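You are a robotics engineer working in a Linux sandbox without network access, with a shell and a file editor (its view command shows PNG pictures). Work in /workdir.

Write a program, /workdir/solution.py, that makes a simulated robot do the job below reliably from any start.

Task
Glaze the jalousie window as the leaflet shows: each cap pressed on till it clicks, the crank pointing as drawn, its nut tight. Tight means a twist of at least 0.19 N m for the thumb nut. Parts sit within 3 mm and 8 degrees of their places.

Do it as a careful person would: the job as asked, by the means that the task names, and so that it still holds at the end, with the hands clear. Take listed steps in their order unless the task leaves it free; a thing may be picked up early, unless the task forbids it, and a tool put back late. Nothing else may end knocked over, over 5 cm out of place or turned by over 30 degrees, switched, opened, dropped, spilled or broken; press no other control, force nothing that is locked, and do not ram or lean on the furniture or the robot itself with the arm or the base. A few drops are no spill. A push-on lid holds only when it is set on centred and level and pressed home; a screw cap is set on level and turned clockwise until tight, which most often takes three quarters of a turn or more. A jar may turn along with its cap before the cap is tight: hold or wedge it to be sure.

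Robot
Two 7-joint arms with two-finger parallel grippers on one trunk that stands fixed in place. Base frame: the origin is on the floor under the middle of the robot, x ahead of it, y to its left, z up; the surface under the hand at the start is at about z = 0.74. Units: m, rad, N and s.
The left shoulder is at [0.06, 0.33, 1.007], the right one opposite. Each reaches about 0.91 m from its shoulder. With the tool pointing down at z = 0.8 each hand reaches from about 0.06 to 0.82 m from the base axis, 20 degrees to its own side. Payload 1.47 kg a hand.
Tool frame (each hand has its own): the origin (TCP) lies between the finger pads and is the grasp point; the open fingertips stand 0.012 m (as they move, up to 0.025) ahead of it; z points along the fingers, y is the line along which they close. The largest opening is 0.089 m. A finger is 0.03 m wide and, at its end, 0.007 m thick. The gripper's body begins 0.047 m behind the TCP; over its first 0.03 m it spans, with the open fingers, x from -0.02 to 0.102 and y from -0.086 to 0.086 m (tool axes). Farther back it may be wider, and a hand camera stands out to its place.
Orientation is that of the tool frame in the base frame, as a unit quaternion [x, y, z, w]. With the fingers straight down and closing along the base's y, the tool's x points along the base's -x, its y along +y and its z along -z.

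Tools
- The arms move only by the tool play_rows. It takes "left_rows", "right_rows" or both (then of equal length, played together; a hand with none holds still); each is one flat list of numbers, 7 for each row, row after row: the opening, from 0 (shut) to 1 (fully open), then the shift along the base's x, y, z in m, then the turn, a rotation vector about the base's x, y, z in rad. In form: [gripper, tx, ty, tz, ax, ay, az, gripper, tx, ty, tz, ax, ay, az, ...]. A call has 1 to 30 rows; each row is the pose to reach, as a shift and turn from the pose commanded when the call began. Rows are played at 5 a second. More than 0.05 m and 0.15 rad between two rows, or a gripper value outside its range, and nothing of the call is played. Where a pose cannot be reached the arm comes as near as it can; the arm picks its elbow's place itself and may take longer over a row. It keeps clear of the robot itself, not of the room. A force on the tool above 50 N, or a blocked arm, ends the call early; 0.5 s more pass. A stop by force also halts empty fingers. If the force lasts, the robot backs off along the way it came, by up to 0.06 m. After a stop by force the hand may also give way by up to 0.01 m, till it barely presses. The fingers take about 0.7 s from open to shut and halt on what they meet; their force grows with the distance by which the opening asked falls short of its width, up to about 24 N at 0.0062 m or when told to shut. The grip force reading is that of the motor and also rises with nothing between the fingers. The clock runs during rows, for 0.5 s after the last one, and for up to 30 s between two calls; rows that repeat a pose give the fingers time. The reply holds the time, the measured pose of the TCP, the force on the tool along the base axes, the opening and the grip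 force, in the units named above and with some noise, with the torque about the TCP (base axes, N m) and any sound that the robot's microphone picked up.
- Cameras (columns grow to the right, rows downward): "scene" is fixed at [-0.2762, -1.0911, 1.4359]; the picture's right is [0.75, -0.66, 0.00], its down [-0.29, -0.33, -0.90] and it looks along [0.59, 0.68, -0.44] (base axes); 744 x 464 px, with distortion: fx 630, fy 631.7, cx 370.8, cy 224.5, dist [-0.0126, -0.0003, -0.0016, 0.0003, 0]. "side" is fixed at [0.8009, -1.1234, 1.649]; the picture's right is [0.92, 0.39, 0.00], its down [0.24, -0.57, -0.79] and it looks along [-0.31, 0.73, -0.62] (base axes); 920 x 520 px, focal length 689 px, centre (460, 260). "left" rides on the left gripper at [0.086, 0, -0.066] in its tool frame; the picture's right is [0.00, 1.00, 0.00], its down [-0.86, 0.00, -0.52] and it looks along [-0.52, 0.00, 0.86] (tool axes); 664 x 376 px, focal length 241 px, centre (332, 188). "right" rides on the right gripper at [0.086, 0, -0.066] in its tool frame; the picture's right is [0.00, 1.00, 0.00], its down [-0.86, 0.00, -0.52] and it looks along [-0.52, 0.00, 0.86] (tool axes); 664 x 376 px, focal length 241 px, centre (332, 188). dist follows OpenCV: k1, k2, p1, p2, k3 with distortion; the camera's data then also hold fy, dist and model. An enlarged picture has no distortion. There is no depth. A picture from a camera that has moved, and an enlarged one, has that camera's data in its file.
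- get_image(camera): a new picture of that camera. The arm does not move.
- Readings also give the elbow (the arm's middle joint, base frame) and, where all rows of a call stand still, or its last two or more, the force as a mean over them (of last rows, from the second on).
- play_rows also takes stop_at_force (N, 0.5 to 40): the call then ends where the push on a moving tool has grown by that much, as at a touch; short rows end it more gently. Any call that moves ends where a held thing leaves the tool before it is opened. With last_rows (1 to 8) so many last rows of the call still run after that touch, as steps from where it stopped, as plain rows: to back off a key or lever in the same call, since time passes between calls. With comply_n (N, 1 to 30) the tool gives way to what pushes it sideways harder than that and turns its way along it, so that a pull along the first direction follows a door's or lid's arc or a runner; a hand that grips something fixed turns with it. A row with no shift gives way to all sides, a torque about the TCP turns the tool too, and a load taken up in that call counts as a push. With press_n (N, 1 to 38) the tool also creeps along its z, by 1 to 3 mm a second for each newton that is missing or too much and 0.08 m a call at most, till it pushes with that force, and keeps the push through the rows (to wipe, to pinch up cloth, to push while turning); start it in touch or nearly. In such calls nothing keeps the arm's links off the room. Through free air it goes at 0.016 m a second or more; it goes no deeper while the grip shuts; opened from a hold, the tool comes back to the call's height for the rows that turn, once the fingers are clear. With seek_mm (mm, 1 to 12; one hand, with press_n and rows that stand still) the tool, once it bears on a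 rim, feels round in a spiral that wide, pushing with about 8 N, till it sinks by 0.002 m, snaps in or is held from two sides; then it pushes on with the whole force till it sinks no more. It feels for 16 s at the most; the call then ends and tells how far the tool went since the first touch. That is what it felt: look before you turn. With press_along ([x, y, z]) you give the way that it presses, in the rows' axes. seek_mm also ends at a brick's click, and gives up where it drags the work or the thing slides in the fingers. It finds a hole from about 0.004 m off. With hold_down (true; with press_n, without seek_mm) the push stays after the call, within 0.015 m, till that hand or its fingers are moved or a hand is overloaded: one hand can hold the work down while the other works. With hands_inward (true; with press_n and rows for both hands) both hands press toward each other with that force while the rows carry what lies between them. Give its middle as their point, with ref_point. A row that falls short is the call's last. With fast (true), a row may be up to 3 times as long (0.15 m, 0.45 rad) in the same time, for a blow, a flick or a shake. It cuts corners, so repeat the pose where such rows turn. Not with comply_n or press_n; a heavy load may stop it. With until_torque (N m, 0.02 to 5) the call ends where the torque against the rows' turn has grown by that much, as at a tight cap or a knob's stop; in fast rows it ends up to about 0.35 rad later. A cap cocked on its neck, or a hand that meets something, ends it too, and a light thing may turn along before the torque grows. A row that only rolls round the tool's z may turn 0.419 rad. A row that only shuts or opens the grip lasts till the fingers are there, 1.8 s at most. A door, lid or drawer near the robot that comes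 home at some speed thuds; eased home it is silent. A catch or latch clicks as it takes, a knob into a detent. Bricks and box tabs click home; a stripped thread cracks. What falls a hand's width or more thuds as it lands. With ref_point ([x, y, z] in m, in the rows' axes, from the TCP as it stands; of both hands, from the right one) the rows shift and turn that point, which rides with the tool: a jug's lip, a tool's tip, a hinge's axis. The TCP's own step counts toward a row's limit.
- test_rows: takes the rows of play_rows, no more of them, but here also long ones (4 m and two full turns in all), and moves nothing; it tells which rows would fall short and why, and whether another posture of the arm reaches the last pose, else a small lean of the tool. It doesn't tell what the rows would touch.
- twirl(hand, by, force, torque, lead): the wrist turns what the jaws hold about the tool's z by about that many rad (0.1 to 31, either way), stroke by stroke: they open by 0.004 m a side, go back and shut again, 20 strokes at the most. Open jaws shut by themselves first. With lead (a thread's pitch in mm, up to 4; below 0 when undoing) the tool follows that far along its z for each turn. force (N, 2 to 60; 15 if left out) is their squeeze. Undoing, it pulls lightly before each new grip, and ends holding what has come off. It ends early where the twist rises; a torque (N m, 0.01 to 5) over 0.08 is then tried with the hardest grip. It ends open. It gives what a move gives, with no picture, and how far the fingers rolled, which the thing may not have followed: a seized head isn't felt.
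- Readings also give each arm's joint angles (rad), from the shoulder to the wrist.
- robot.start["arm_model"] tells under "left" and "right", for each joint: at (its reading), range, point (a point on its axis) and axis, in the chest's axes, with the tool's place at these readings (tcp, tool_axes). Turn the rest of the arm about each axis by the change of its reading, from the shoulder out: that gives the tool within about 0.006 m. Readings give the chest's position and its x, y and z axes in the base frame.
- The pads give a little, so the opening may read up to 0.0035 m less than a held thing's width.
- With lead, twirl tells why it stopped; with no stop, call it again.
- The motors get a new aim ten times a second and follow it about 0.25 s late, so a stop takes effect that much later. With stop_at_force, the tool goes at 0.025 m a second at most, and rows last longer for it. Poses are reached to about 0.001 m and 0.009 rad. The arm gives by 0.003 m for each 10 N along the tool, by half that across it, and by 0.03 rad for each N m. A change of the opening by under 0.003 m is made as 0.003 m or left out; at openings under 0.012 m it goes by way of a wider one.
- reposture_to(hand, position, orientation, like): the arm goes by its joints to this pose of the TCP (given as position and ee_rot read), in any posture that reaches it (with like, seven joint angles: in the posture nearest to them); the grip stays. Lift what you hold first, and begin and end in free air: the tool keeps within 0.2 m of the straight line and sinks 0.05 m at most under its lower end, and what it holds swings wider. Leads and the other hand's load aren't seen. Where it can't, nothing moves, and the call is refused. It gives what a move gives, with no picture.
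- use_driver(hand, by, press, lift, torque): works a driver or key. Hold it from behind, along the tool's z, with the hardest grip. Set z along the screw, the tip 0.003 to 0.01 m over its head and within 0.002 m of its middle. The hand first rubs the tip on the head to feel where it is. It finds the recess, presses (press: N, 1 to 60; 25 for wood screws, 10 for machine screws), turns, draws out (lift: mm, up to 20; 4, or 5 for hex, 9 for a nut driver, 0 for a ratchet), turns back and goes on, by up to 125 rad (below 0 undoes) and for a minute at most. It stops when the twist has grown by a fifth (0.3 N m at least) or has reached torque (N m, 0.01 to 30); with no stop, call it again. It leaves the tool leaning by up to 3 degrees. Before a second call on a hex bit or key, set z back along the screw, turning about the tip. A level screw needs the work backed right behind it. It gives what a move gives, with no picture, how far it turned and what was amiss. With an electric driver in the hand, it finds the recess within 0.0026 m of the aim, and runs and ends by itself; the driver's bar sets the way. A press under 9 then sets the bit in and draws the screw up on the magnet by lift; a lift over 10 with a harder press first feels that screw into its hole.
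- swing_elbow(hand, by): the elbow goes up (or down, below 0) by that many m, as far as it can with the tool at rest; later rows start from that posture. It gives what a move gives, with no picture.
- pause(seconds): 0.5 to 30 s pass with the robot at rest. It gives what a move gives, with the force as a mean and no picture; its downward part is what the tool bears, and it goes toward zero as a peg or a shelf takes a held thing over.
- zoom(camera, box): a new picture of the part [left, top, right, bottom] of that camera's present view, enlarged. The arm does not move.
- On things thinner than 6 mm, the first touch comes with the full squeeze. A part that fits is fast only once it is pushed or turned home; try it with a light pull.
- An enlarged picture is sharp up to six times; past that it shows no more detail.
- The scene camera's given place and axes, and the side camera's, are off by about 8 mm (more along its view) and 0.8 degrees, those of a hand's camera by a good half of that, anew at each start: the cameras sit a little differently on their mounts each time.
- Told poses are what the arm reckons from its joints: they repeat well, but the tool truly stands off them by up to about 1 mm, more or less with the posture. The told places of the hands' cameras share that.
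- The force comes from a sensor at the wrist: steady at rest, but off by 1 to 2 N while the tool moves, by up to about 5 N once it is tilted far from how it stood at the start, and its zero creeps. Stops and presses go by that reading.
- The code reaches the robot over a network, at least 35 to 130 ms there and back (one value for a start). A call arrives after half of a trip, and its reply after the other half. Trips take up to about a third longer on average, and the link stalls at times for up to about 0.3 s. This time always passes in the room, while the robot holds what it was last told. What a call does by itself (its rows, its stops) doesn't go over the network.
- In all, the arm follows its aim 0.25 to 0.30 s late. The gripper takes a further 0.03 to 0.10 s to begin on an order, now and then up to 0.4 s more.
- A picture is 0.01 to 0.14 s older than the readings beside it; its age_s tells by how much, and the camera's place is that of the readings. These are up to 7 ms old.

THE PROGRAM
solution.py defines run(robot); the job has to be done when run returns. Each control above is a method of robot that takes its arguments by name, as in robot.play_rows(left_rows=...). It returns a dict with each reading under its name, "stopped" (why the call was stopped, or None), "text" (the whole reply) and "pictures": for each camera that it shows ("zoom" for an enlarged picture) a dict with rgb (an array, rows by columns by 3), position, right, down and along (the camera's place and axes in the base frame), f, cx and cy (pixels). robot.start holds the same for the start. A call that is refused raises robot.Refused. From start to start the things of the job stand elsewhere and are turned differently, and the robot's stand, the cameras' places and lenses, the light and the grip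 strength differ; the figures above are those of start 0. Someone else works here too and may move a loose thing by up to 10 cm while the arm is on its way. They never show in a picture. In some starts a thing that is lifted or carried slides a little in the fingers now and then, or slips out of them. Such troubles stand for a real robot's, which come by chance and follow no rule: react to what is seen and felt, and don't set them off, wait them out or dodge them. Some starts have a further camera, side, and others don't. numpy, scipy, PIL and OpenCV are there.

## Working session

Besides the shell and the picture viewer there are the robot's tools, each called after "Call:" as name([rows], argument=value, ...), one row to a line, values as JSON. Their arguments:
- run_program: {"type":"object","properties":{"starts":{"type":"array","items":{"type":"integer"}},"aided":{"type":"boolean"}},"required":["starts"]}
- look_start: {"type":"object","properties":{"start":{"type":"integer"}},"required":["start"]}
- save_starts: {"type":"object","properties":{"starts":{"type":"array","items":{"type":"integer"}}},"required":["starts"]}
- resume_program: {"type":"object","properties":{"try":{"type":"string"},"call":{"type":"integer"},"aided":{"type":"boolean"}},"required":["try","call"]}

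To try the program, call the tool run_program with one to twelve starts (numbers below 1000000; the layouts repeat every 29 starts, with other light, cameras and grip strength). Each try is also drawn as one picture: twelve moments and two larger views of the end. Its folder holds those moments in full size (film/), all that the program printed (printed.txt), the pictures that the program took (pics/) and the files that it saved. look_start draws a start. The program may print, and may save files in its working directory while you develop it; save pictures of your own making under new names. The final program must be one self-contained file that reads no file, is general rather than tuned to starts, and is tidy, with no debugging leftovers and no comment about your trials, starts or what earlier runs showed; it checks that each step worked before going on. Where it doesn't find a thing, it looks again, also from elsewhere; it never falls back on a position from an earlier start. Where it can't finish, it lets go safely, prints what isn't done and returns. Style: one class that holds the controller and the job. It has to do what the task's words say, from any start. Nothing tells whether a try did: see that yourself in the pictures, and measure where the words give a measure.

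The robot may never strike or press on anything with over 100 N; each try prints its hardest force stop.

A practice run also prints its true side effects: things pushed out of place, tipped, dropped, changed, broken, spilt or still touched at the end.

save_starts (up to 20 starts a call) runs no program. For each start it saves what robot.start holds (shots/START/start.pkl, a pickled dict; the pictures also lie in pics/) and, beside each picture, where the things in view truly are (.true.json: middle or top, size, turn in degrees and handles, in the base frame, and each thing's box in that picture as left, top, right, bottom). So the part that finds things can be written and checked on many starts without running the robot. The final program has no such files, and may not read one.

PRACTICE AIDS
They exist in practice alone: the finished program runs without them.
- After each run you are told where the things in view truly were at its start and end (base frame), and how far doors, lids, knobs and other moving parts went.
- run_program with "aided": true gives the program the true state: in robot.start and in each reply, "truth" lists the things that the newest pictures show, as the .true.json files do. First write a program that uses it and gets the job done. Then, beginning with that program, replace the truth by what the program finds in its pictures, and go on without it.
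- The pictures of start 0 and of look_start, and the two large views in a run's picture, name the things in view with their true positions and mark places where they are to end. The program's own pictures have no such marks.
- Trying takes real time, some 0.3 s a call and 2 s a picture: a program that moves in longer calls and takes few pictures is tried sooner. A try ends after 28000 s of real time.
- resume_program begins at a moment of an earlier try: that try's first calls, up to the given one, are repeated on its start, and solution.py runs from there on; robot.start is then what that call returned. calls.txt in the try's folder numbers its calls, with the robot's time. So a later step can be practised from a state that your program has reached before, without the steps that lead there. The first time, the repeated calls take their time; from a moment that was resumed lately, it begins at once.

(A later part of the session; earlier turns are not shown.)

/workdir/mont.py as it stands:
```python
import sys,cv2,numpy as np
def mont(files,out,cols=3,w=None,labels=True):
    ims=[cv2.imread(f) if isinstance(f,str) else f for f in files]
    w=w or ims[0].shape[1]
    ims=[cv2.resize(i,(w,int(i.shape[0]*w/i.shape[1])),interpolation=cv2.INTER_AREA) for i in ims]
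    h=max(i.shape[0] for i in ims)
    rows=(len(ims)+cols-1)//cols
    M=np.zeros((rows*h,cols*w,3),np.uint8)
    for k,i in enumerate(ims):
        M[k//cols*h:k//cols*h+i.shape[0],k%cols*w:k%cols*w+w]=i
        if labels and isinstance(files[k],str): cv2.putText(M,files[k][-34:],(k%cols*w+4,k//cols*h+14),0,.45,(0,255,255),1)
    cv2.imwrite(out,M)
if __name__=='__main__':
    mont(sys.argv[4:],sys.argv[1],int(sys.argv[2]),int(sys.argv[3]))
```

```bash
cd /workdir; W=150 ./lg runs/048_start126 | sed -n '/== clearing/,/== slat_1/p' | grep -v 'find_holder' | awk '!/side m0\.[012]/' | head -60; W=150 ./lg runs/048_start119 | grep -B9 -A9 "no part" | grep -v sight_f; W=150 ./lg runs/048_start127 | grep -B9 -A12 "no part"| grep -v sight_f;  rm -f v/a.png; python3 mont.py v/a.png 2 800 runs/044_start88/fit/001.jpg runs/048_start129/fit/001.jpg runs/048_start129/fit/216.jpg runs/048_start128/fit/198.jpg
```

```text
== clearing_the_frame: call 88 t=131 real=344
 fit#49 [101] sight_frame m0.32 n960 d [-0.5 0.1 -1.4 -0. -0. -0.1]
 fit#50 [102] sight_frame m0.39 n879 d [0.1 0.1 0.2 0. -0.1 0. ]
 fit#56 [104] sight_frame m0.38 n794 d [0.3 0.1 0.5 0.1 -0.1 -0. ]
 [107] t=157.6 {f: 5} STOP row 8 force []
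 [107] lower to 95.6 f5 -> 105.7 [1.1 0.1 105.7 0. -0.7 0. ] [0.2, 0.5, -1.2] STOP
slat 1: the slat does not go into the clips
 fit#62 [115] sight_frame m0.32 n950 d [-0.4 0.1 -1.5 -0. -0. -0.1]
 fit#63 [116] sight_frame m0.39 n860 d [0.1 0.3 0.4 0. -0.1 0. ]
 fit#69 [118] sight_frame m0.39 n790 d [0.2 0. 0.6 0.1 -0.1 0. ]
 fit#70 [118] side m0.38 n111 d [0.1 0.4 0.2 0.1 0. 0. ]
 [123] t=176.2 {f: 5} STOP row 7 force []
 [123] lower to 95.6 f5 -> 105.6 [1.6 -0.3 105.6 -0.2 -0.7 -0.2] [-0.3, 0.6, -1.2] STOP
slat 1: the slat does not go into the clips
 fit#75 [131] sight_frame m0.32 n939 d [-0.5 -0. -1.4 -0.1 -0.1 -0.1]
 fit#76 [132] sight_frame m0.39 n864 d [0. 0.1 0.6 0. -0.1 0. ]
 fit#82 [134] sight_frame m0.38 n794 d [0.1 -0.1 0.5 0.1 -0.1 0. ]
 [139] t=193.2 {f: 5} STOP row 7 force []
 [139] lower to 95.6 f5 -> 107.0 [1.1 0.3 107. -0. -0.1 -0.1] [0.3, 0.5, -1.2] STOP
slat 1: the slat does not go into the clips
 [145] t=206.0 {f: 4} STOP row 22 force []
 fit#116 [156] sight_frame m0.36 n1093 d [0.1 0.6 0.4 0. -0.1 0. ]
 part#117 crank lie 0 [474.3 -506.4 739.9] yaw -124 7.2s
 part#118 nut lie 0 [609.8 -367.8 739.9] yaw 5 1.4s
 part#119 cap lie 0 [563.4 -434.8 739.8] yaw 101 3.2s
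 part#120 cap lie 0 [632.5 -545.8 739.8] yaw -8 2.3s
 part#121 cap lie 0 [703. -507.9 739.8] yaw 129 2.4s
 part#122 cap lie 0 [568.6 -299.8 739.8] yaw 154 3.6s
 part#123 cap lie 0 [711.3 -414.9 739.8] yaw 115 2.8s
 fit#124 [166] sight_frame m0.40 n471 d [-0.2 1.2 -0.6 -0. -0.1 -0. ]
 part#125 cap lie 0 [415.3 -377.6 739.9] yaw 56 2.5s
 fit#126 [172] sight_frame m0.37 n954 d [-0.7 -0.4 -1.3 -0.2 -0. -0.1]
 fit#127 [177] sight_frame m0.40 n1053 d [-0.2 0.7 0.4 -0. 0.1 -0.1]
 part#128 cap lie 0 [449.3 -314.5 739.8] yaw 90 3.5s
 part#129 cap lie 0 [510.7 -316.1 739.8] yaw 91 3.1s
 fit#130 [193] sight_frame m0.32 n961 d [-0.1 -0.1 -1.1 -0. -0.1 -0.1]
 fit#131 [194] sight_frame m0.40 n860 d [0.1 0.1 0.3 0. -0.1 0. ]
 fit#132 [194] side m0.51 n116 d [-0.2 0.6 -0.5 0.1 0.2 0. ]
 fit#134 [194] side m0.51 n116 d [-0.3 0.6 11.5 0.1 0.2 0. ]
 fit#137 [196] sight_frame m0.38 n790 d [0.2 -0. 0.4 0. -0.1 -0. ]
 fit#138 [196] side m0.46 n110 d [0.2 0.5 0. 0.1 0.3 -0. ]
 fit#139 [196] side m0.31 n112 d [-0.2 0. 2.1 0. -0.1 0. ]
 fit#140 [196] side m0.41 n110 d [-0.2 0.2 11.1 0.1 -0.3 0. ]
 [203] t=294.6 {f: 5} STOP row 8 force []
 [203] lower to -6.0 f5 -> 0.2 [-0. -1. 0.2 -0.5 0.4 -0.1] [-0.1, -0.6, -2.4] STOP
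 fit#143 [204] sight_frame m0.35 n513 d [0.3 -0. -0.3 -0. -0. -0. ]
 fit#149 [207] sight_frame m0.35 n525 d [0.3 -0. -0.4 -0. -0. -0. ]
 fit#150 [207] side m0.35 n78 d [0. 0.4 0.7 0.1 0.2 -0. ]
== slat_1: call 207 t=297 real=548
 lifted t= 257.4 22.8 2.8 [0.1, -0.6, -0.1]
 [157] t=266.0 {f: 2.5} STOP row 22 force []
 [157] lower to -8.0 f2.5 -> 2.3 [0.9 0.4 2.3 0. -0.2 -0.2] [0.2, -0.4, 1.0] STOP
 part#87 cap lie 0 [489.7 -287.8 739. ] yaw 29 3.4s
 drag [164] right cap [735.1 -50.3 31.9] [21. -50.8 0. ] 0.35
 fit#88 [167] fit_lying m0.65 n119 d [0.8 1. 0.2 -0. -0. -0.4]
 part#90 cap lie 0 [730.3 -198.9 739. ] yaw 72 3.4s
clearing the frame: no part that is needed is in sight and in reach
 [178] REPOSTURE [-0.009, -0.447, -0.197, 2.227, -0.016, 1.005, -0.195]
 fit#91 [180] find_holder m0.33 n448 d [-0.5 -0.2 -0.2 0. -0. 0.1]
 fit#92 [180] find_holder m0.25 n444 d [3.3 -0.3 -0.1 0. 0. 0.3]
 fit#93 [180] find_holder m0.25 n444 d [3.1 -0.4 -0.1 0. 0. 0.3]
 fit#94 [180] find_holder m0.23 n414 d [-2.4 -0.7 -0.1 0. -0. 0.3]
 fit#95 [180] find_holder m0.29 n444 d [3.2 -0.2 -0.1 0. 0. 0.4]
 fit#96 [180] find_holder m0.32 n445 d [2.9 -0.4 -0.2 0. 0. 0.4]
 fit#97 [180] find_holder m0.31 n418 d [-1.5 -0.4 -0.2 0. -0. 0.3]
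 fit#98 [180] find_holder m0.23 n448 d [3.1 -0.1 -0.1 0. 0. 0.3]
 [159] t=267.3 {f: 2.5} STOP row 23 force []
 [159] lower to -8.0 f2.5 -> -0.7 [-0.3 -0.9 -0.7 -0. -0. 0.1] [0.5, 0.0, 0.0] STOP
 part#92 cap lie 0 [479.6 -376.3 739.6] yaw 59 3.6s
 drag [166] right cap [772. -244.2 159.5] [21. -50.8 0. ] 0.35
 [169] REPOSTURE [-0.012, -0.443, -0.195, 2.222, -0.016, 1.012, -0.195]
 fit#93 [171] fit_lying m0.67 n77 d [1.3 0.6 0. 0. -0. 0.5]
 part#95 cap lie 0 [790.4 -331.3 739.6] yaw 139 2.4s
clearing the frame: no part that is needed is in sight and in reach
 fit#96 [184] find_holder m0.37 n448 d [0.1 -0. 0. 0. 0. -0.2]
 fit#97 [184] find_holder m0.20 n438 d [3.2 -0.3 0. -0. 0. -1.2]
 fit#98 [184] find_holder m0.37 n436 d [11.4 -0.2 0. 0. 0. -1.2]
 fit#99 [184] find_holder m0.39 n434 d [12.3 -0.2 0. 0. 0. -1.2]
 fit#100 [184] find_holder m0.30 n446 d [-1.4 -0.4 -0.1 0. 0. -1.2]
 fit#101 [184] find_holder m0.37 n447 d [-0.5 -0.2 0. 0. 0. -1.2]
 fit#102 [184] find_holder m0.39 n448 d [0.3 -0.2 0. 0. -0. -1.2]
 fit#103 [184] find_holder m0.19 n444 d [-4.2 -0.6 -0. -0. -0. -0.7]
 fit#104 [184] find_holder m0.37 n432 d [-12.5 -0.2 0. 0. -0. -1.2]
 fit#105 [184] find_holder m0.39 n432 d [-11.6 -0.2 -0. 0. -0. -1.2]
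 fit#106 [184] find_holder m0.06 n559 d [-3.3 3.4 0. -0. -0. -0.1]
 fit#107 [184] find_holder m0.06 n551 d [-3.6 3.5 0. -0. -0. -0.1]
```

View /workdir/v/a.png

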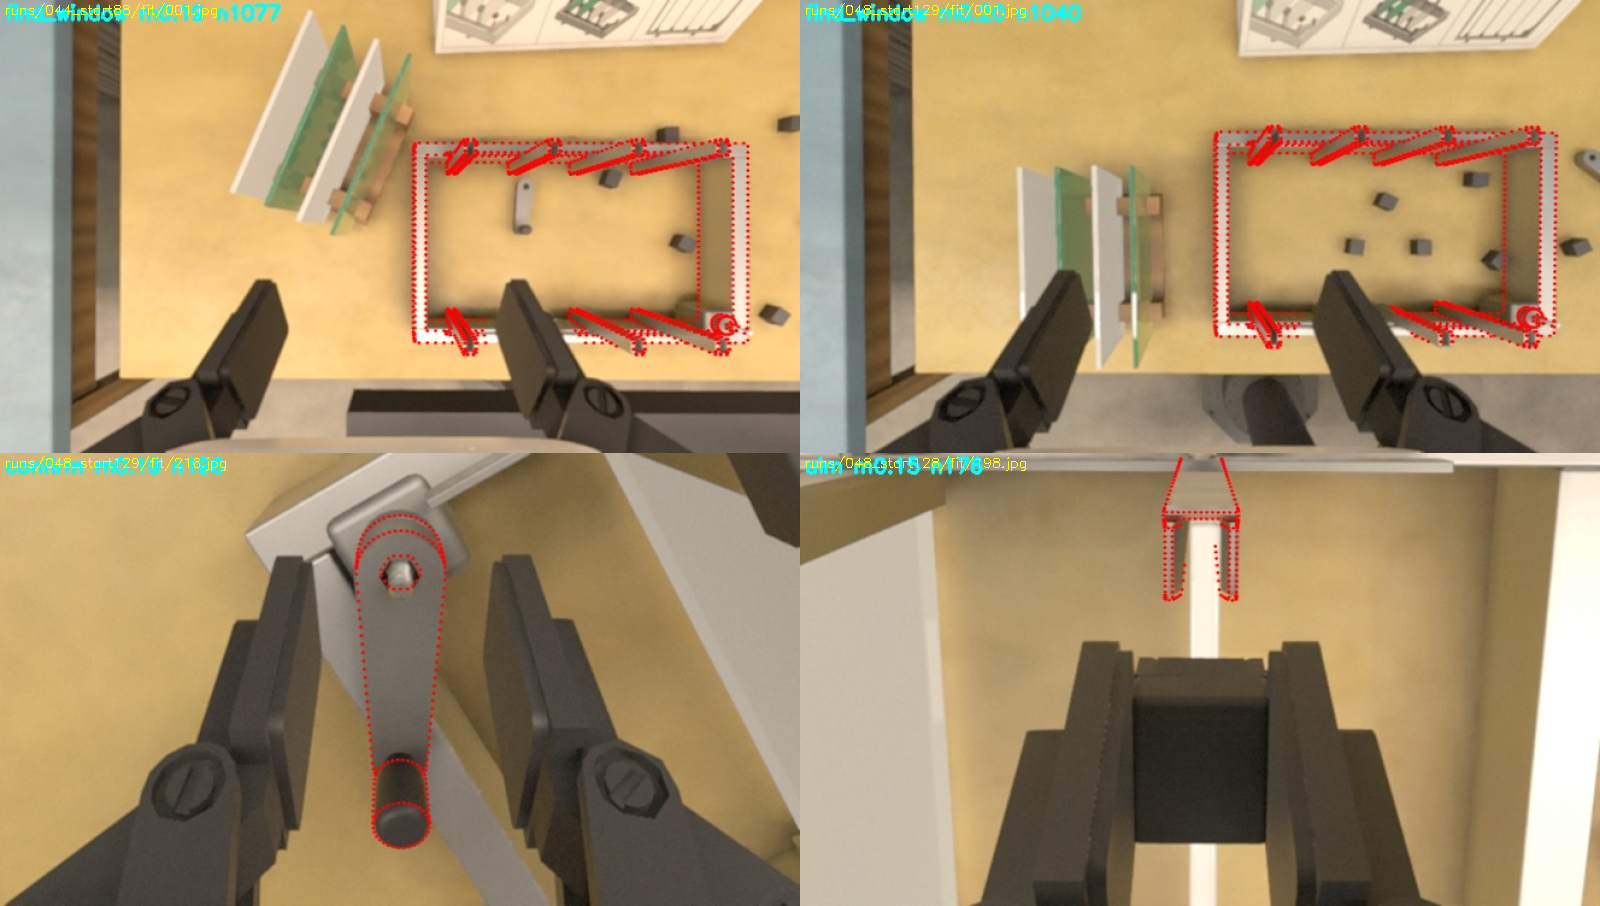

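```bash
cd /workdir; W=150 ./lg runs/048_start126 | sed -n '/== clearing/,/== slat_1/p' | head -32; rm -f v/a.png; python3 mont.py v/a.png 2 800 runs/048_start126/fit/057.jpg runs/048_start126/fit/070.jpg runs/048_start126/fit/049.jpg runs/048_start126/fit/138.jpg
```

```text
== clearing_the_frame: call 88 t=131 real=344
 fit#49 [101] sight_frame m0.32 n960 d [-0.5 0.1 -1.4 -0. -0. -0.1]
 fit#50 [102] sight_frame m0.39 n879 d [0.1 0.1 0.2 0. -0.1 0. ]
 fit#51 [102] side m0.27 n117 d [-0.9 0.2 -0. 0. -0.2 -0. ]
 fit#52 [102] side m0.12 n123 d [7.4 -0.2 -2.4 -0. -5.9 -0. ]
 fit#53 [102] side m0.14 n118 d [7.7 0. 5.5 -0. -3.8 -0. ]
 fit#54 [102] side m0.07 n119 d [6.9 -0. -5.7 -0. -0.6 -0. ]
 fit#55 [102] side m0.11 n114 d [-2.3 -0. -0. -0. 0.4 -0. ]
 fit#56 [104] sight_frame m0.38 n794 d [0.3 0.1 0.5 0.1 -0.1 -0. ]
 fit#57 [104] side m0.27 n111 d [0.5 0.4 -0.3 0.1 0.5 0. ]
 fit#58 [104] side m0.18 n117 d [8. 0. -4.4 0. -4.4 -0. ]
 fit#59 [104] side m0.12 n111 d [-3.2 0.1 7.3 0. -2.7 -0. ]
 fit#60 [104] side m0.22 n114 d [13.2 0.1 -3.2 0. -0.2 -0. ]
 fit#61 [104] side m0.11 n95 d [-0.6 -0.1 -8. -0. -2.6 0. ]
 [107] t=157.6 {f: 5} STOP row 8 force []
 [107] lower to 95.6 f5 -> 105.7 [1.1 0.1 105.7 0. -0.7 0. ] [0.2, 0.5, -1.2] STOP
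slat 1: the slat does not go into the clips
 fit#62 [115] sight_frame m0.32 n950 d [-0.4 0.1 -1.5 -0. -0. -0.1]
 fit#63 [116] sight_frame m0.39 n860 d [0.1 0.3 0.4 0. -0.1 0. ]
 fit#64 [116] side m0.25 n117 d [-2.4 0.4 -0.4 0.1 -0. 0. ]
 fit#65 [116] side m0.19 n118 d [-2.5 -0.1 -9.2 -0. 1.3 0. ]
 fit#66 [116] side m0.14 n121 d [9.4 -0. 6.6 -0. -3.5 -0. ]
 fit#67 [116] side m0.13 n114 d [1.2 -0.1 -8.2 -0. 0.3 0. ]
 fit#68 [116] side m0.13 n114 d [1.1 0. 2. 0. 0.3 -0. ]
 fit#69 [118] sight_frame m0.39 n790 d [0.2 0. 0.6 0.1 -0.1 0. ]
 fit#70 [118] side m0.38 n111 d [0.1 0.4 0.2 0.1 0. 0. ]
 fit#71 [118] side m0.15 n114 d [8.7 -0. -3.6 -0. -5.5 -0. ]
 fit#72 [118] side m0.12 n109 d [-4.4 0.1 9.4 0. -2.4 0. ]
 fit#73 [118] side m0.07 n100 d [0.2 0. -4.2 0. 2.9 -0. ]
 fit#74 [118] side m0.11 n96 d [-1.9 -0.1 -7.8 -0. -2.8 0. ]
 [123] t=176.2 {f: 5} STOP row 7 force []
 [123] lower to 95.6 f5 -> 105.6 [1.6 -0.3 105.6 -0.2 -0.7 -0.2] [-0.3, 0.6, -1.2] STOP
```

View /workdir/v/a.png

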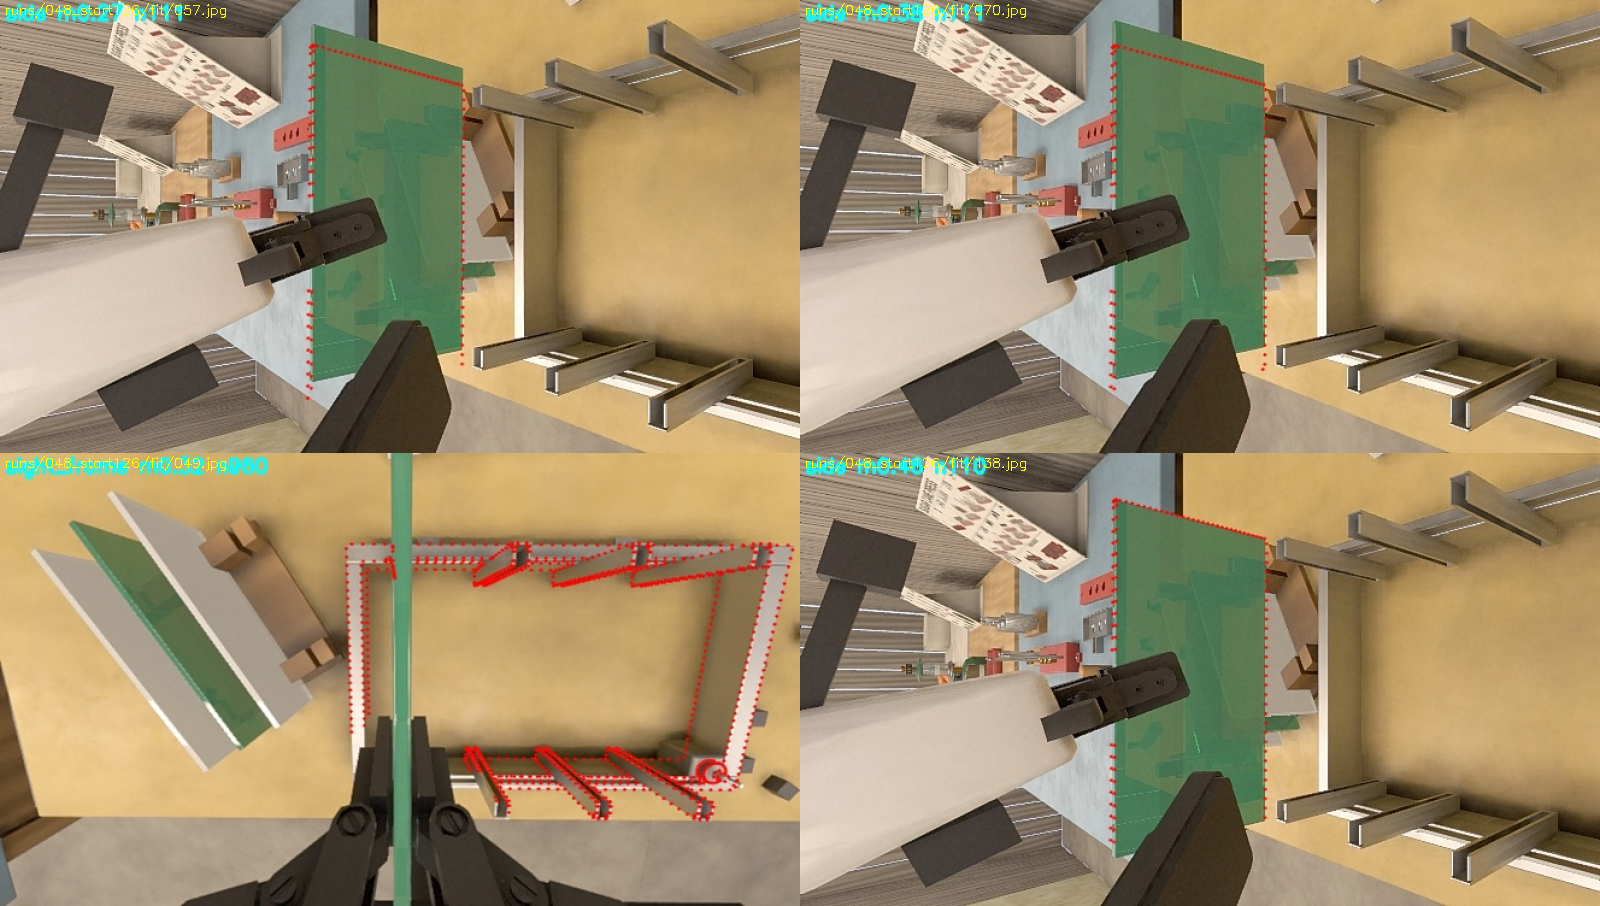

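```bash
cd /workdir && wc -l src/*.py && cat src/a_geom.py src/b_parts.py src/c_fit.py
```

```text
  156 src/a_geom.py
  167 src/b_parts.py
  149 src/c_fit.py
  216 src/d_find.py
  159 src/d_plan.py
  337 src/e_ctrl.py
  637 src/f_job.py
 1821 total
"""Glazes a jalousie window: slats, clip caps, crank and thumb nut, in the leaflet's order.

Everything is found by fitting solid models of the parts to the edges in the hand cameras' pictures.
The window frame also serves as the target on which both cameras are calibrated.
"""
from contextlib import suppress
from functools import lru_cache, partial
from itertools import islice, product
from types import SimpleNamespace as Record

import cv2
import numpy as np
from scipy.spatial.transform import Rotation

DEG = np.pi / 180
UP = np.array([0.0, 0.0, 1.0])


# ---------------------------------------------------------------- poses (4 x 4 matrices)

def turn(x=0.0, y=0.0, z=0.0):
    return cv2.Rodrigues(np.array([x, y, z], float))[0]


def pose(position=(0, 0, 0), axes=np.eye(3)):
    result = np.eye(4)
    result[:3, :3], result[:3, 3] = axes, position
    return result


def shift(x=0.0, y=0.0, z=0.0):
    return pose((x, y, z))


def flat(x, y, z, yaw):
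    return pose((x, y, z), turn(z=yaw))


def twist(six):
    return pose(six[:3], turn(*six[3:]))


def inverse(frame):
    return pose(-frame[:3, :3].T @ frame[:3, 3], frame[:3, :3].T)


def apply(frame, points):
    return np.asarray(points) @ frame[:3, :3].T + frame[:3, 3]


def yaw_of(frame):
    return np.arctan2(frame[1, 0], frame[0, 0])


def lean_of(frame):
    return np.arccos(min(1.0, abs(frame[2, 2])))


def wrap(angle, period=2 * np.pi):
    return (angle + period / 2) % period - period / 2


def unit(vectors):
    return vectors / np.maximum(np.linalg.norm(vectors, axis=-1, keepdims=True), 1e-12)


def rotation_between(start, goal):
    return Rotation.from_matrix(goal[:3, :3] @ start[:3, :3].T).as_rotvec()


def distance(one, other):
    return np.linalg.norm(one[:3, 3] - other[:3, 3])


def raised(frame, by):
    return shift(z=by) @ frame


# ---------------------------------------------------------------- solid models

def loft(bottom, top):
    """The convex solid between two rings of corners."""
    bottom, top = np.array(bottom, float), np.array(top, float)
    middle = np.vstack([bottom, top]).mean(0)
    normals = np.vstack([np.cross(np.roll(bottom, -1, 0) - bottom, top - bottom),
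                         np.cross(bottom[1] - bottom[0], bottom[2] - bottom[1]),
                         np.cross(top[1] - top[0], top[2] - top[1])])
    anchors = np.vstack([bottom, bottom[0], top[0]])
    normals = unit(normals) * np.sign(((anchors - middle) * normals).sum(1))[:, None]
    return Record(bottom=bottom, top=top, normals=normals, offsets=(normals * anchors).sum(1))


def rectangle(xs, ys, z):
    return [(xs[0], ys[0], z), (xs[1], ys[0], z), (xs[1], ys[1], z), (xs[0], ys[1], z)]


def circle(x, y, z, radius, corners=16, phase=0.0):
    angles = phase + 2 * np.pi * np.arange(corners) / corners
    return np.c_[x + radius * np.cos(angles), y + radius * np.sin(angles), np.full(corners, z)]


def block(xs, ys, zs):
    return loft(rectangle(xs, ys, zs[0]), rectangle(xs, ys, zs[1]))


def rod(x, y, zs, radius, corners=16, phase=0.0):
    return loft(circle(x, y, zs[0], radius, corners, phase), circle(x, y, zs[1], radius, corners, phase))


def moved(frame, solids):
    return [loft(apply(frame, s.bottom), apply(frame, s.top)) for s in solids]


def corners_of(solids):
    return np.vstack([ring for s in solids for ring in (s.bottom, s.top)])


def depth_outside(solid, points):
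    """How far each point lies outside the solid's faces (below zero inside it)."""
    return (points @ solid.normals.T - solid.offsets).max(-1)


def model(solids, spacing, lines=(), most=24):
    """Samples along the edges of solids, and along further lines (ring, normal) drawn on them."""
    edges = []
    for index, s in enumerate(solids):
        n = len(s.bottom)
        for i in range(n):
            j = (i + 1) % n
            edges += [(s.bottom[i], s.bottom[j], s.normals[i], s.normals[n], index),
                      (s.top[i], s.top[j], s.normals[i], s.normals[n + 1], index),
                      (s.bottom[j], s.top[j], s.normals[i], s.normals[j], index)]
    for ring, normal in lines:
        edges += [(a, b, normal, normal, -1) for a, b in zip(ring, np.roll(ring, -1, 0))]
    rows = []
    for a, b, left, right, index in edges:
        length = np.linalg.norm(b - a)
        count = min(most, int(length / spacing + 0.7))
        rows += [[*(a + (b - a) * (k + 0.5) / count), *(b - a) / length, *left, *right, index] for k in range(count)]
    rows = np.array(rows)
    for index, s in enumerate(solids):
        rows = rows[(depth_outside(s, rows[:, :3]) > 1e-4) | np.isin(rows[:, 12], (index, -1))]
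    left, right = rows[:, 6:9], rows[:, 9:12]
    return Record(solids=solids, points=rows[:, :3], tangents=rows[:, 3:6], left=left, right=right,
                  crease=((left * right).sum(1) < 0.6) | (rows[:, 12] < 0))


def blocked(points, eye, solids):
    """Which of the points have a solid between them and the eye."""
    hit = np.zeros(len(points), bool)
    for s in solids:
        at_point = points @ s.normals.T - s.offsets + 1.5e-4
        rate = s.normals @ eye - s.offsets + 1.5e-4 - at_point
        crossing = -at_point / np.where(abs(rate) < 1e-12, 1e-12, rate)
        hit |= np.where(rate < 0, crossing, 0).max(1, initial=0) < np.where(rate >= 0, crossing, 1).min(1, initial=1)
    return hit


# ---------------------------------------------------------------- the hand

FINGERS_DOWN = np.diag([-1.0, 1.0, -1.0])
CAMERA_MOUNT = pose((0.0864, 0.0, -0.0662), Rotation.from_matrix(
    [[0, -0.8562, -0.5167], [1, 0, 0], [0, -0.5167, 0.8562]]).as_matrix())
CAMERA_SLANT = 31.1 * DEG
WIDEST = 0.0889
SIDE = {"left": 1, "right": -1}
OTHER = {"left": "right", "right": "left"}
UPPER_ARM, FOREARM, FOREARM_KINK, ARM_STRETCH = 0.2976, 0.3507, 12.6 * DEG, 0.640
PLAIN_POSTURE = [0.0, -0.4, 0.0, 2.25, 0.0, 0.95, 0.0]


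def tip_of(opening):
    """How far the fingertips stand ahead of the TCP."""
    return 0.0115 + np.sqrt(0.055 ** 2 - (opening / 2 - 0.009) ** 2) - 0.042


def finger_solids(opening, grow=0.0):
    """Boxes round the fingers and their links, in the tool frame."""
    tip, face, solids = tip_of(opening), opening / 2, []
    swing = np.arcsin((face - 0.009) / 0.055)
    for s in (-1, 1):
        for half, inner, outer, back, front in ((0.016, 0.0, 0.007, 0.041, 0.0), (0.008, 0.007, 0.014, 0.041, 0.008),
                                                (0.018, 0.003, 0.019, 0.054, 0.038)):
            solids.append(block((-half - grow, half + grow), (s * (face + inner - grow), s * (face + outer + grow)),
                                (tip - back - grow, tip - front + grow)))
        solids.append(loft(rectangle((-0.018 - grow, 0.018 + grow), (s * 0.012, s * 0.06), -0.076),
                           rectangle((-0.018 - grow, 0.018 + grow), (s * (face + 0.003 - grow), s * (face + 0.02 + grow)),
                                     tip - 0.046)))
        knuckle = [(0.035, -0.1), (0.035 + 0.058 * np.sin(swing + 0.47), -0.09 + 0.058 * np.cos(swing + 0.47)),
                   (0.035 + 0.063 * np.sin(swing + 0.08), -0.09 + 0.063 * np.cos(swing + 0.08)), (face + 0.014, tip - 0.04)]
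        solids.append(loft(*[[(x, s * (y + grow), z + grow) for y, z in knuckle] for x in (-0.009 - grow, 0.009 + grow)]))
    return solids


HAND_BODY = [loft(rectangle((-0.023, 0.023), (-0.053, 0.053), -0.046), rectangle((-0.039, 0.039), (-0.053, 0.053), -0.145)),
             block((-0.058, -0.025), (-0.025, 0.025), (-0.125, -0.079)), block((0.068, 0.112), (-0.016, 0.016), (-0.105, -0.056)),
             block((0.03, 0.09), (-0.008, 0.008), (-0.13, -0.085)), block((-0.04, 0.04), (-0.054, 0.054), (-0.18, -0.145)),
             loft(rectangle((-0.04, 0.04), (-0.04, 0.04), -0.18), rectangle((-0.1, 0.1), (-0.1, 0.1), -0.23)),
             block((-0.1, 0.1), (-0.1, 0.1), (-0.29, -0.23))]


def finger_model(opening):
    """The pads, plates and ribs of both fingers, on which the camera's mount is calibrated."""
    tip, solids = tip_of(opening), []
    for s, (half, back, front, radius, inner, outer) in product((-1, 1), (
            (0.0147, 0.0387, 0.0008, 0.0029, 0.00014, 0.00205), (0.01616, 0.03976, 0.0002, 0.003, 0.00205, 0.00704),
            (0.00803, 0.05, 0.0073, 0.0072, 0.00704, 0.01406))):
        corners = rectangle((radius - half, half - radius), (tip - back + radius, tip - front - radius), 0)
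        ring = np.vstack([circle(x, z, 0, radius, 8, np.pi + k * np.pi / 2)[:3] for k, (x, z, _) in enumerate(corners)])
        solids.append(loft(*[ring[:, (0, 2, 1)] + (0, s * (opening / 2 + y), 0) for y in (inner, outer)]))
    return model(solids, 0.0015)


def link_solids(opening):
    """What hides the fingers' roots from the camera."""
    tip, wide = tip_of(opening), (-0.0185, 0.0185)
    return [block((-0.03, 0.03), (-0.1, 0.1), (-0.1, tip - 0.05)),
            *(loft(rectangle(wide, (s * 0.012, s * 0.028), -0.076),
                   rectangle(wide, (s * (opening / 2 + 0.003), s * (opening / 2 + 0.019)), tip - 0.048)) for s in (-1, 1))]


def upright(heading, pitch=0.0):
    """Tool axes with the camera's side toward heading and the fingers pitched toward that side."""
    return turn(z=heading - np.pi) @ turn(y=pitch) @ FINGERS_DOWN


def lean_and_spin(axes):
    """Splits tool axes into a lean from the vertical (rotation vector) and a spin about the vertical."""
    swing = np.array([axes[1, 2], -axes[0, 2], 0.0])
    lean = unit(swing) * np.arctan2(np.linalg.norm(swing), -axes[2, 2])
    return lean, yaw_of(turn(*-lean) @ axes @ FINGERS_DOWN)


# ---------------------------------------------------------------- the parts

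TABLE, TRAVEL_HEIGHT = 0.74, 0.185
WANTED = {"cap": 8, "crank": 1, "nut": 1}
VIEWPOINTS = ((0, -0.05), (0.04, -0.4), (0.17, -0.14), (-0.12, -0.2), (0, 0.12), (0, 0.03), (0.06, -0.15),
              (0.19, -0.3), (0, 0.3), (-0.13, 0.09), (0.15, 0.12))
FRAME_HALF = (0.132, 0.220)
SLOTS = 0.1653 - 0.0891 * np.arange(4)
CLIP_X, CLIP_TOP = 0.106, 0.1216
SPINDLE = np.array([-0.1051, -0.1801])
COLLAR_TOP, HEXAGON_TOP, SPINDLE_TOP = 0.0551, 0.063, 0.0808


def clip_solids(side, y):
    """One U channel with its chamfered mouth."""
    lip, back, walls = CLIP_TOP - 0.004, (side * 0.111, side * 0.1141), (side * 0.098, side * 0.111)
    across = (y - 0.0065, y + 0.0065)
    solids = [block(back, across, (0.006, lip)),
              loft(rectangle(back, across, lip), rectangle((side * 0.1126, side * 0.1138), across, CLIP_TOP))]
    for s in (-1, 1):
        wall, rim = (y + s * 0.0035, y + s * 0.0065), (y + s * 0.005, y + s * 0.0063)
        solids += [block(walls, wall, (0.006, lip)), loft(rectangle(walls, wall, lip), rectangle(walls, rim, CLIP_TOP))]
    return solids


def bar_solids():
    solids = [block((-0.116, 0.116), (-0.220, -0.2003), (0, 0.0443)), block((-0.116, 0.116), (0.2055, 0.220), (0, 0.0443))]
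    for s in (-1, 1):
        solids += [block((s * 0.116, s * 0.132), (-0.220, 0.220), (0, 0.0443)),
                   block((s * 0.1138, s * 0.1166), (-0.167, 0.180), (0.049, 0.058))]
    return solids


def spindle_solids():
    x, y = SPINDLE
    return [rod(x, y, (0.048, COLLAR_TOP), 0.012, 24), rod(x, y, (COLLAR_TOP, HEXAGON_TOP), 0.0052, 6),
            rod(x, y, (HEXAGON_TOP, SPINDLE_TOP - 0.0015), 0.003),
            loft(circle(x, y, SPINDLE_TOP - 0.0015, 0.003), circle(x, y, SPINDLE_TOP, 0.002))]


def crank_model():
    arm = np.vstack([circle(0, 0, 0, 0.012, 24, 86 * DEG)[:13], circle(0.062, 0, 0, 0.008, 16, -86 * DEG)[:9]])
    knob = [rod(0.062, 0, (0.012, 0.0178), 0.0055), rod(0.062, 0, (0.018, 0.0325), 0.0074)]
    return model([loft(arm, arm + 0.012 * UP), *knob], 0.0018, [(circle(0, 0, 0.012, 0.0056, 6, np.pi / 6), UP)])


FRAME = model(bar_solids() + spindle_solids() + [s for side in (-1, 1) for y in SLOTS for s in clip_solids(side, y)],
              0.008, most=40)
FRAME_BULK = [*bar_solids(), *spindle_solids()[:3],
              block(SPINDLE[0] + np.array([-0.017, 0.017]), SPINDLE[1] + np.array([-0.017, 0.017]), (0, 0.048)),
              *(block((s * 0.098, s * 0.1141), (y - 0.0065, y + 0.0065), (0, CLIP_TOP)) for s in (-1, 1) for y in SLOTS),
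              *(block((s * 0.132, s * 0.153), (y - 0.013, y + 0.013), (0, 0.006)) for s in (-1, 1) for y in (-0.087, 0.14))]
LEAFLET = [block((0.01 * k, 0.195), (-0.225, 0.225), (0, 0.019 * (k + 1))) for k in range(14)]
HOLDER = block((-0.095, 0.095), (-0.085, 0.085), (0, 0.04))
HOLDER_SLOTS = np.array([-0.06, -0.02, 0.02, 0.06])
SLAT_REST, SLAT_HEIGHT, CAP_HEIGHT = 0.008, 0.1, 0.0168

# Each part has its origin in the middle of its underside (the crank's under its hole) and x along its length.
SHAPES = {"slat": model([block((-0.11, 0.11), (-0.003, 0.003), (0, SLAT_HEIGHT))], 0.001, most=30),
          "cap": model([loft(rectangle((-0.0115, 0.0115), (-0.01, 0.01), 0),
                             rectangle((-0.0111, 0.0111), (-0.00965, 0.00965), CAP_HEIGHT))], 0.0015),
          "crank": crank_model(),
          "nut": model([rod(0, 0, (0.005, 0.0132), 0.0124, 24), rod(0, 0, (0, 0.005), 0.0073, 24)], 0.0018,
                       [(circle(0, 0, 0.0138, 0.0034, 24), UP), (circle(0, 0, 0, 0.0036, 24), -UP)])}
UNDERSIDES = {"cap": model([], 0.0015, [(np.array(rectangle((-0.0087, 0.0087), (-0.0072, 0.0072), 0)), -UP)]),
              "nut": model([], 0.0015, [(circle(0, 0, 0, 0.007, 24), -UP)])}
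CLIPS = {side: model(clip_solids(side, 0), 0.001, most=16) for side in (-1, 1)}
STEM = model(spindle_solids(), 0.001)


def lie(kind, yaws, roll=0, slope=0, spin=0):
    """One way for a part to rest on the table (angles in degrees), and the yaws at which to look for it."""
    axes = turn(y=slope * DEG) @ turn(x=roll * DEG) @ turn(z=spin * DEG)
    lowest = (corners_of(SHAPES[kind].solids) @ axes.T)[:, 2].min()
    return Record(place=pose((*-0.007 * axes[:2, 2], -lowest), axes), yaws=np.array(yaws) * DEG)


# The first lie of each part is upright; the others are those of a part that has fallen.
LIES = {"cap": [lie("cap", range(0, 180, 30)), lie("cap", range(0, 360, 30), 90), lie("cap", range(0, 360, 30), 90, spin=90),
                lie("cap", range(0, 180, 30), 180)],
        "crank": [lie("crank", [0]), lie("crank", [-18, -9, 0], -90, 3.7), lie("crank", [0, 9, 18], 90, 3.7),
                  lie("crank", [-9, 0], -150, -13.7), lie("crank", [0, 9], 150, -13.7), lie("crank", [-5, 5], 180, -16.5)],
        "nut": [lie("nut", [0]), lie("nut", range(0, 360, 20), 90), lie("nut", [0], 180)]}

# The leaflet: the slats' colours from the left, the far caps before the near ones, and where the crank points.
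SLAT_COLOURS = ("green", "green", "frosted", "frosted")
CAP_SIDES = (1, -1)
CRANK_YAW = -30 * DEG
SLAT_SEAT, CAP_SEAT, CRANK_SEAT, NUT_SEAT = 0.014, 0.114, 0.0565, 0.0688
THREAD_PITCH, NUT_TIGHT, NUT_AIM = 0.001, 0.19, 0.26


# ---------------------------------------------------------------- pictures and edge fits

def make_view(picture, mount_error, opening=None):
    """A picture with its camera; mount_error is the calibrated correction of the camera's place."""
    told = pose(picture["position"],
                Rotation.from_matrix(np.c_[picture["right"], picture["down"], picture["along"]]).as_matrix())
    rgb = np.asarray(picture["rgb"])
    tool = told @ inverse(CAMERA_MOUNT)
    return Record(rgb=rgb, smooth=cv2.GaussianBlur(np.sqrt(255.0 * rgb.astype(np.float32)), (0, 0), 0.8),
                  told=told, camera=told @ twist(mount_error), tool=tool, f=picture["f"],
                  centre=np.array([picture["cx"], picture["cy"]]) - 0.5, opening=opening,
                  screens=[] if opening is None else moved(tool, finger_solids(opening, 0.003)))


def project(view, points, camera=None):
    local = apply(inverse(view.camera if camera is None else camera), points)
    return local[..., :2] / np.maximum(local[..., 2:], 1e-3) * view.f + view.centre


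def on_level(view, pixels, z):
    """Where the rays through these pixels meet the level z."""
    slopes = (np.asarray(pixels, float) - view.centre) / view.f
    rays = np.concatenate([slopes, np.ones_like(slopes[..., :1])], -1) @ view.camera[:3, :3].T
    return view.camera[:3, 3] + rays * (z - view.camera[2, 3]) / np.minimum(rays[..., 2:], -1e-3)


def in_picture(view, pixels, margin=4):
    return ((pixels > margin) & (pixels < np.array(view.rgb.shape[1::-1]) - 1 - margin)).all(-1)


def visible(view, shape, place, screens=()):
    """The indices of the edge samples that show in the picture."""
    eye = apply(inverse(place), view.camera[:3, 3])
    sight = unit(eye - shape.points)
    left, right = (sight * shape.left).sum(1), (sight * shape.right).sum(1)
    seen = (left * right < 0) | (shape.crease & (np.minimum(left, right) > 0))
    index = np.flatnonzero(seen & in_picture(view, project(view, apply(place, shape.points))))
    index = index[~blocked(shape.points[index], eye, shape.solids)]
    return index[~blocked(apply(place, shape.points[index]), view.camera[:3, 3], [*view.screens, *screens])]


def edge_probe(view, shape, place, reach, screens=()):
    """Scans across each visible edge, reach metres to both sides, and keeps the contrast along the scan."""
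    index = visible(view, shape, place, screens)
    if len(index) < 3:
        return None
    points = apply(place, shape.points[index])
    pixels = project(view, points)
    along = unit(project(view, points + 1e-4 * shape.tangents[index] @ place[:3, :3].T) - pixels)
    across = np.c_[-along[:, 1], along[:, 0]]
    scale = view.f / apply(inverse(view.camera), points)[:, 2]
    half = int(2 * np.clip(reach * np.median(scale), 2.5, 60)) + 2
    steps = np.arange(-half, half + 1) / 2
    colours = 0
    for side in (-2, -1, 0, 1, 2):
        at = (pixels[:, None] + across[:, None] * steps[:, None] + side * along[:, None]).astype(np.float32)
        colours = colours + cv2.remap(view.smooth, at[..., 0], at[..., 1], cv2.INTER_LINEAR,
                                      borderMode=cv2.BORDER_REPLICATE) / 5
    contrast = np.linalg.norm(colours[:, 2:] - colours[:, :-2], axis=2)
    before, here, after = contrast[:, :-2], contrast[:, 1:-1], contrast[:, 2:]
    floor = max(1.5, 2.5 * np.percentile(contrast, 25))
    strength = np.where((here >= before) & (here > after), np.clip(here - floor, 0, None), 0)
    offsets = steps[2:-2] + 0.25 * np.clip((after - before) / np.maximum(2 * here - before - after, 1e-6), -1, 1)
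    best = np.argsort(-strength, axis=1)[:, :6]
    strength = np.take_along_axis(strength, best, 1)
    return Record(view=view, index=index, points=shape.points[index], pixels=pixels, across=across, scale=scale,
                  offsets=np.take_along_axis(offsets, best, 1), strength=strength / (strength + 4))


def edge_shift(probe, place, camera=None):
    """How many pixels each sample lies across its edge from where it was probed."""
    return ((project(probe.view, apply(place, probe.points), camera) - probe.pixels) * probe.across).sum(1)


def solve(shifts_at, probes, values, sigmas, reach, tries=None):
    """Robust Gauss-Newton fit of values, which sigmas tie to zero, to the probed edges; starts at the best of tries."""
    offsets, strength, scale = (np.concatenate([getattr(p, name) for p in probes]) for name in ("offsets", "strength", "scale"))
    values, sigmas = np.array(values, float), np.maximum(sigmas, 1e-6)
    base = np.concatenate(shifts_at(values))
    slopes = np.array([np.concatenate(shifts_at(values + 1e-5 * e)) - base for e in np.eye(len(values))]).T / 1e-5

    def match(step, tolerance):
        spread = np.maximum(tolerance * scale, 0.6)
        miss = (base + slopes @ step)[:, None] - offsets
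        merit = strength / (1 + (miss / spread[:, None]) ** 2) ** 2
        return miss[np.arange(len(miss)), merit.argmax(1)], spread, merit.max(1)

    step = np.zeros(len(values))
    if tries is not None:
        reach /= 2
        step = max(tries, key=lambda t: match(t, reach / 3)[2].sum())
    for tolerance in np.repeat([reach / 3, reach / 5], 4):
        miss, spread, merit = match(step, tolerance)
        weight = 0.2 * merit / spread ** 2
        normal = slopes.T @ (slopes * weight[:, None]) + np.diag(sigmas ** -2)
        step = step - np.linalg.solve(normal, slopes.T @ (weight * miss) + (values + step) / sigmas ** 2)
    return values + step, merit.mean()


def grid(sigmas, count):
    """Tries that span the given ranges in count steps each."""
    return np.array(list(product(*[np.linspace(-s, s, count) if s else [0.0] for s in sigmas])))


def fit(views, shape, place, sigmas, reaches, screens=(), tries=None, pivot=None):
    """Shifts and turns place about pivot till the shape's edges lie on those in the pictures.

    Returns the place, its merit (0 to 1) and the number of edge samples in sight.
    """
    pivot = place if pivot is None else pivot
    rest, values = inverse(pivot) @ place, np.zeros(6)
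    for reach in reaches:
        probes = [p for p in (edge_probe(v, shape, pivot @ twist(values) @ rest, reach, screens) for v in views) if p]
        if not probes:
            return Record(place=place, merit=0.0, seen=0)
        values, merit = solve(lambda x: [edge_shift(p, pivot @ twist(x) @ rest) for p in probes],
                              probes, values, sigmas, reach, tries)
        tries = None
    return Record(place=pivot @ twist(values) @ rest, merit=merit, seen=sum(len(p.points) for p in probes))


def calibrate(mount_error, finger_views, frame_views=(), frame=np.eye(4)):
    """Refines the error of a camera's mount and the frame's place, from pictures of its own fingers and of the frame."""
    views, values = [*finger_views, *frame_views], np.r_[mount_error, np.zeros(6 + 6 * len(frame_views))]
    sigmas = [0.005, 0.005, 0.008, 0.01, 0.01, 0.01, 0.005, 0.005, 0.0008, 0, 0, 0.02,
              *[0.0005, 0.0005, 0.0005, 0.001, 0.001, 0.001] * len(frame_views)]
    reaches, tries = (0.003, 0.002, 0.0012, 0.001), None
    if not frame_views:
        reaches, tries = (0.007, 0.003, 0.002, 0.001), grid([0.005, 0.004, 0.008] + [0] * 9, 9)

    def arranged(x):
        """For each picture, the place of what it shows and that of the camera."""
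        return ([(v.tool, v.told @ twist(x[:6])) for v in finger_views]
                + [(frame @ twist(x[6:12]), v.told @ twist(x[:6]) @ twist(slack))
                   for v, slack in zip(frame_views, x[12:].reshape(-1, 6))])

    for view in finger_views:
        view.screens = moved(view.tool, link_solids(view.opening))
    shapes = [(finger_model(v.opening), 1) for v in finger_views] + [(FRAME, 2.5)] * len(frame_views)
    for reach in reaches:
        probes = []
        for view, (shape, factor), (place, view.camera) in zip(views, shapes, arranged(values)):
            probes.append(edge_probe(view, shape, place, factor * reach))
        values, merit = solve(lambda x: [edge_shift(p, *a) for p, a in zip(probes, arranged(x)) if p],
                              [p for p in probes if p], values, sigmas, reach, tries)
        tries = None
    return Record(mount_error=values[:6], frame=frame @ twist(values[6:12]), merit=merit)
```

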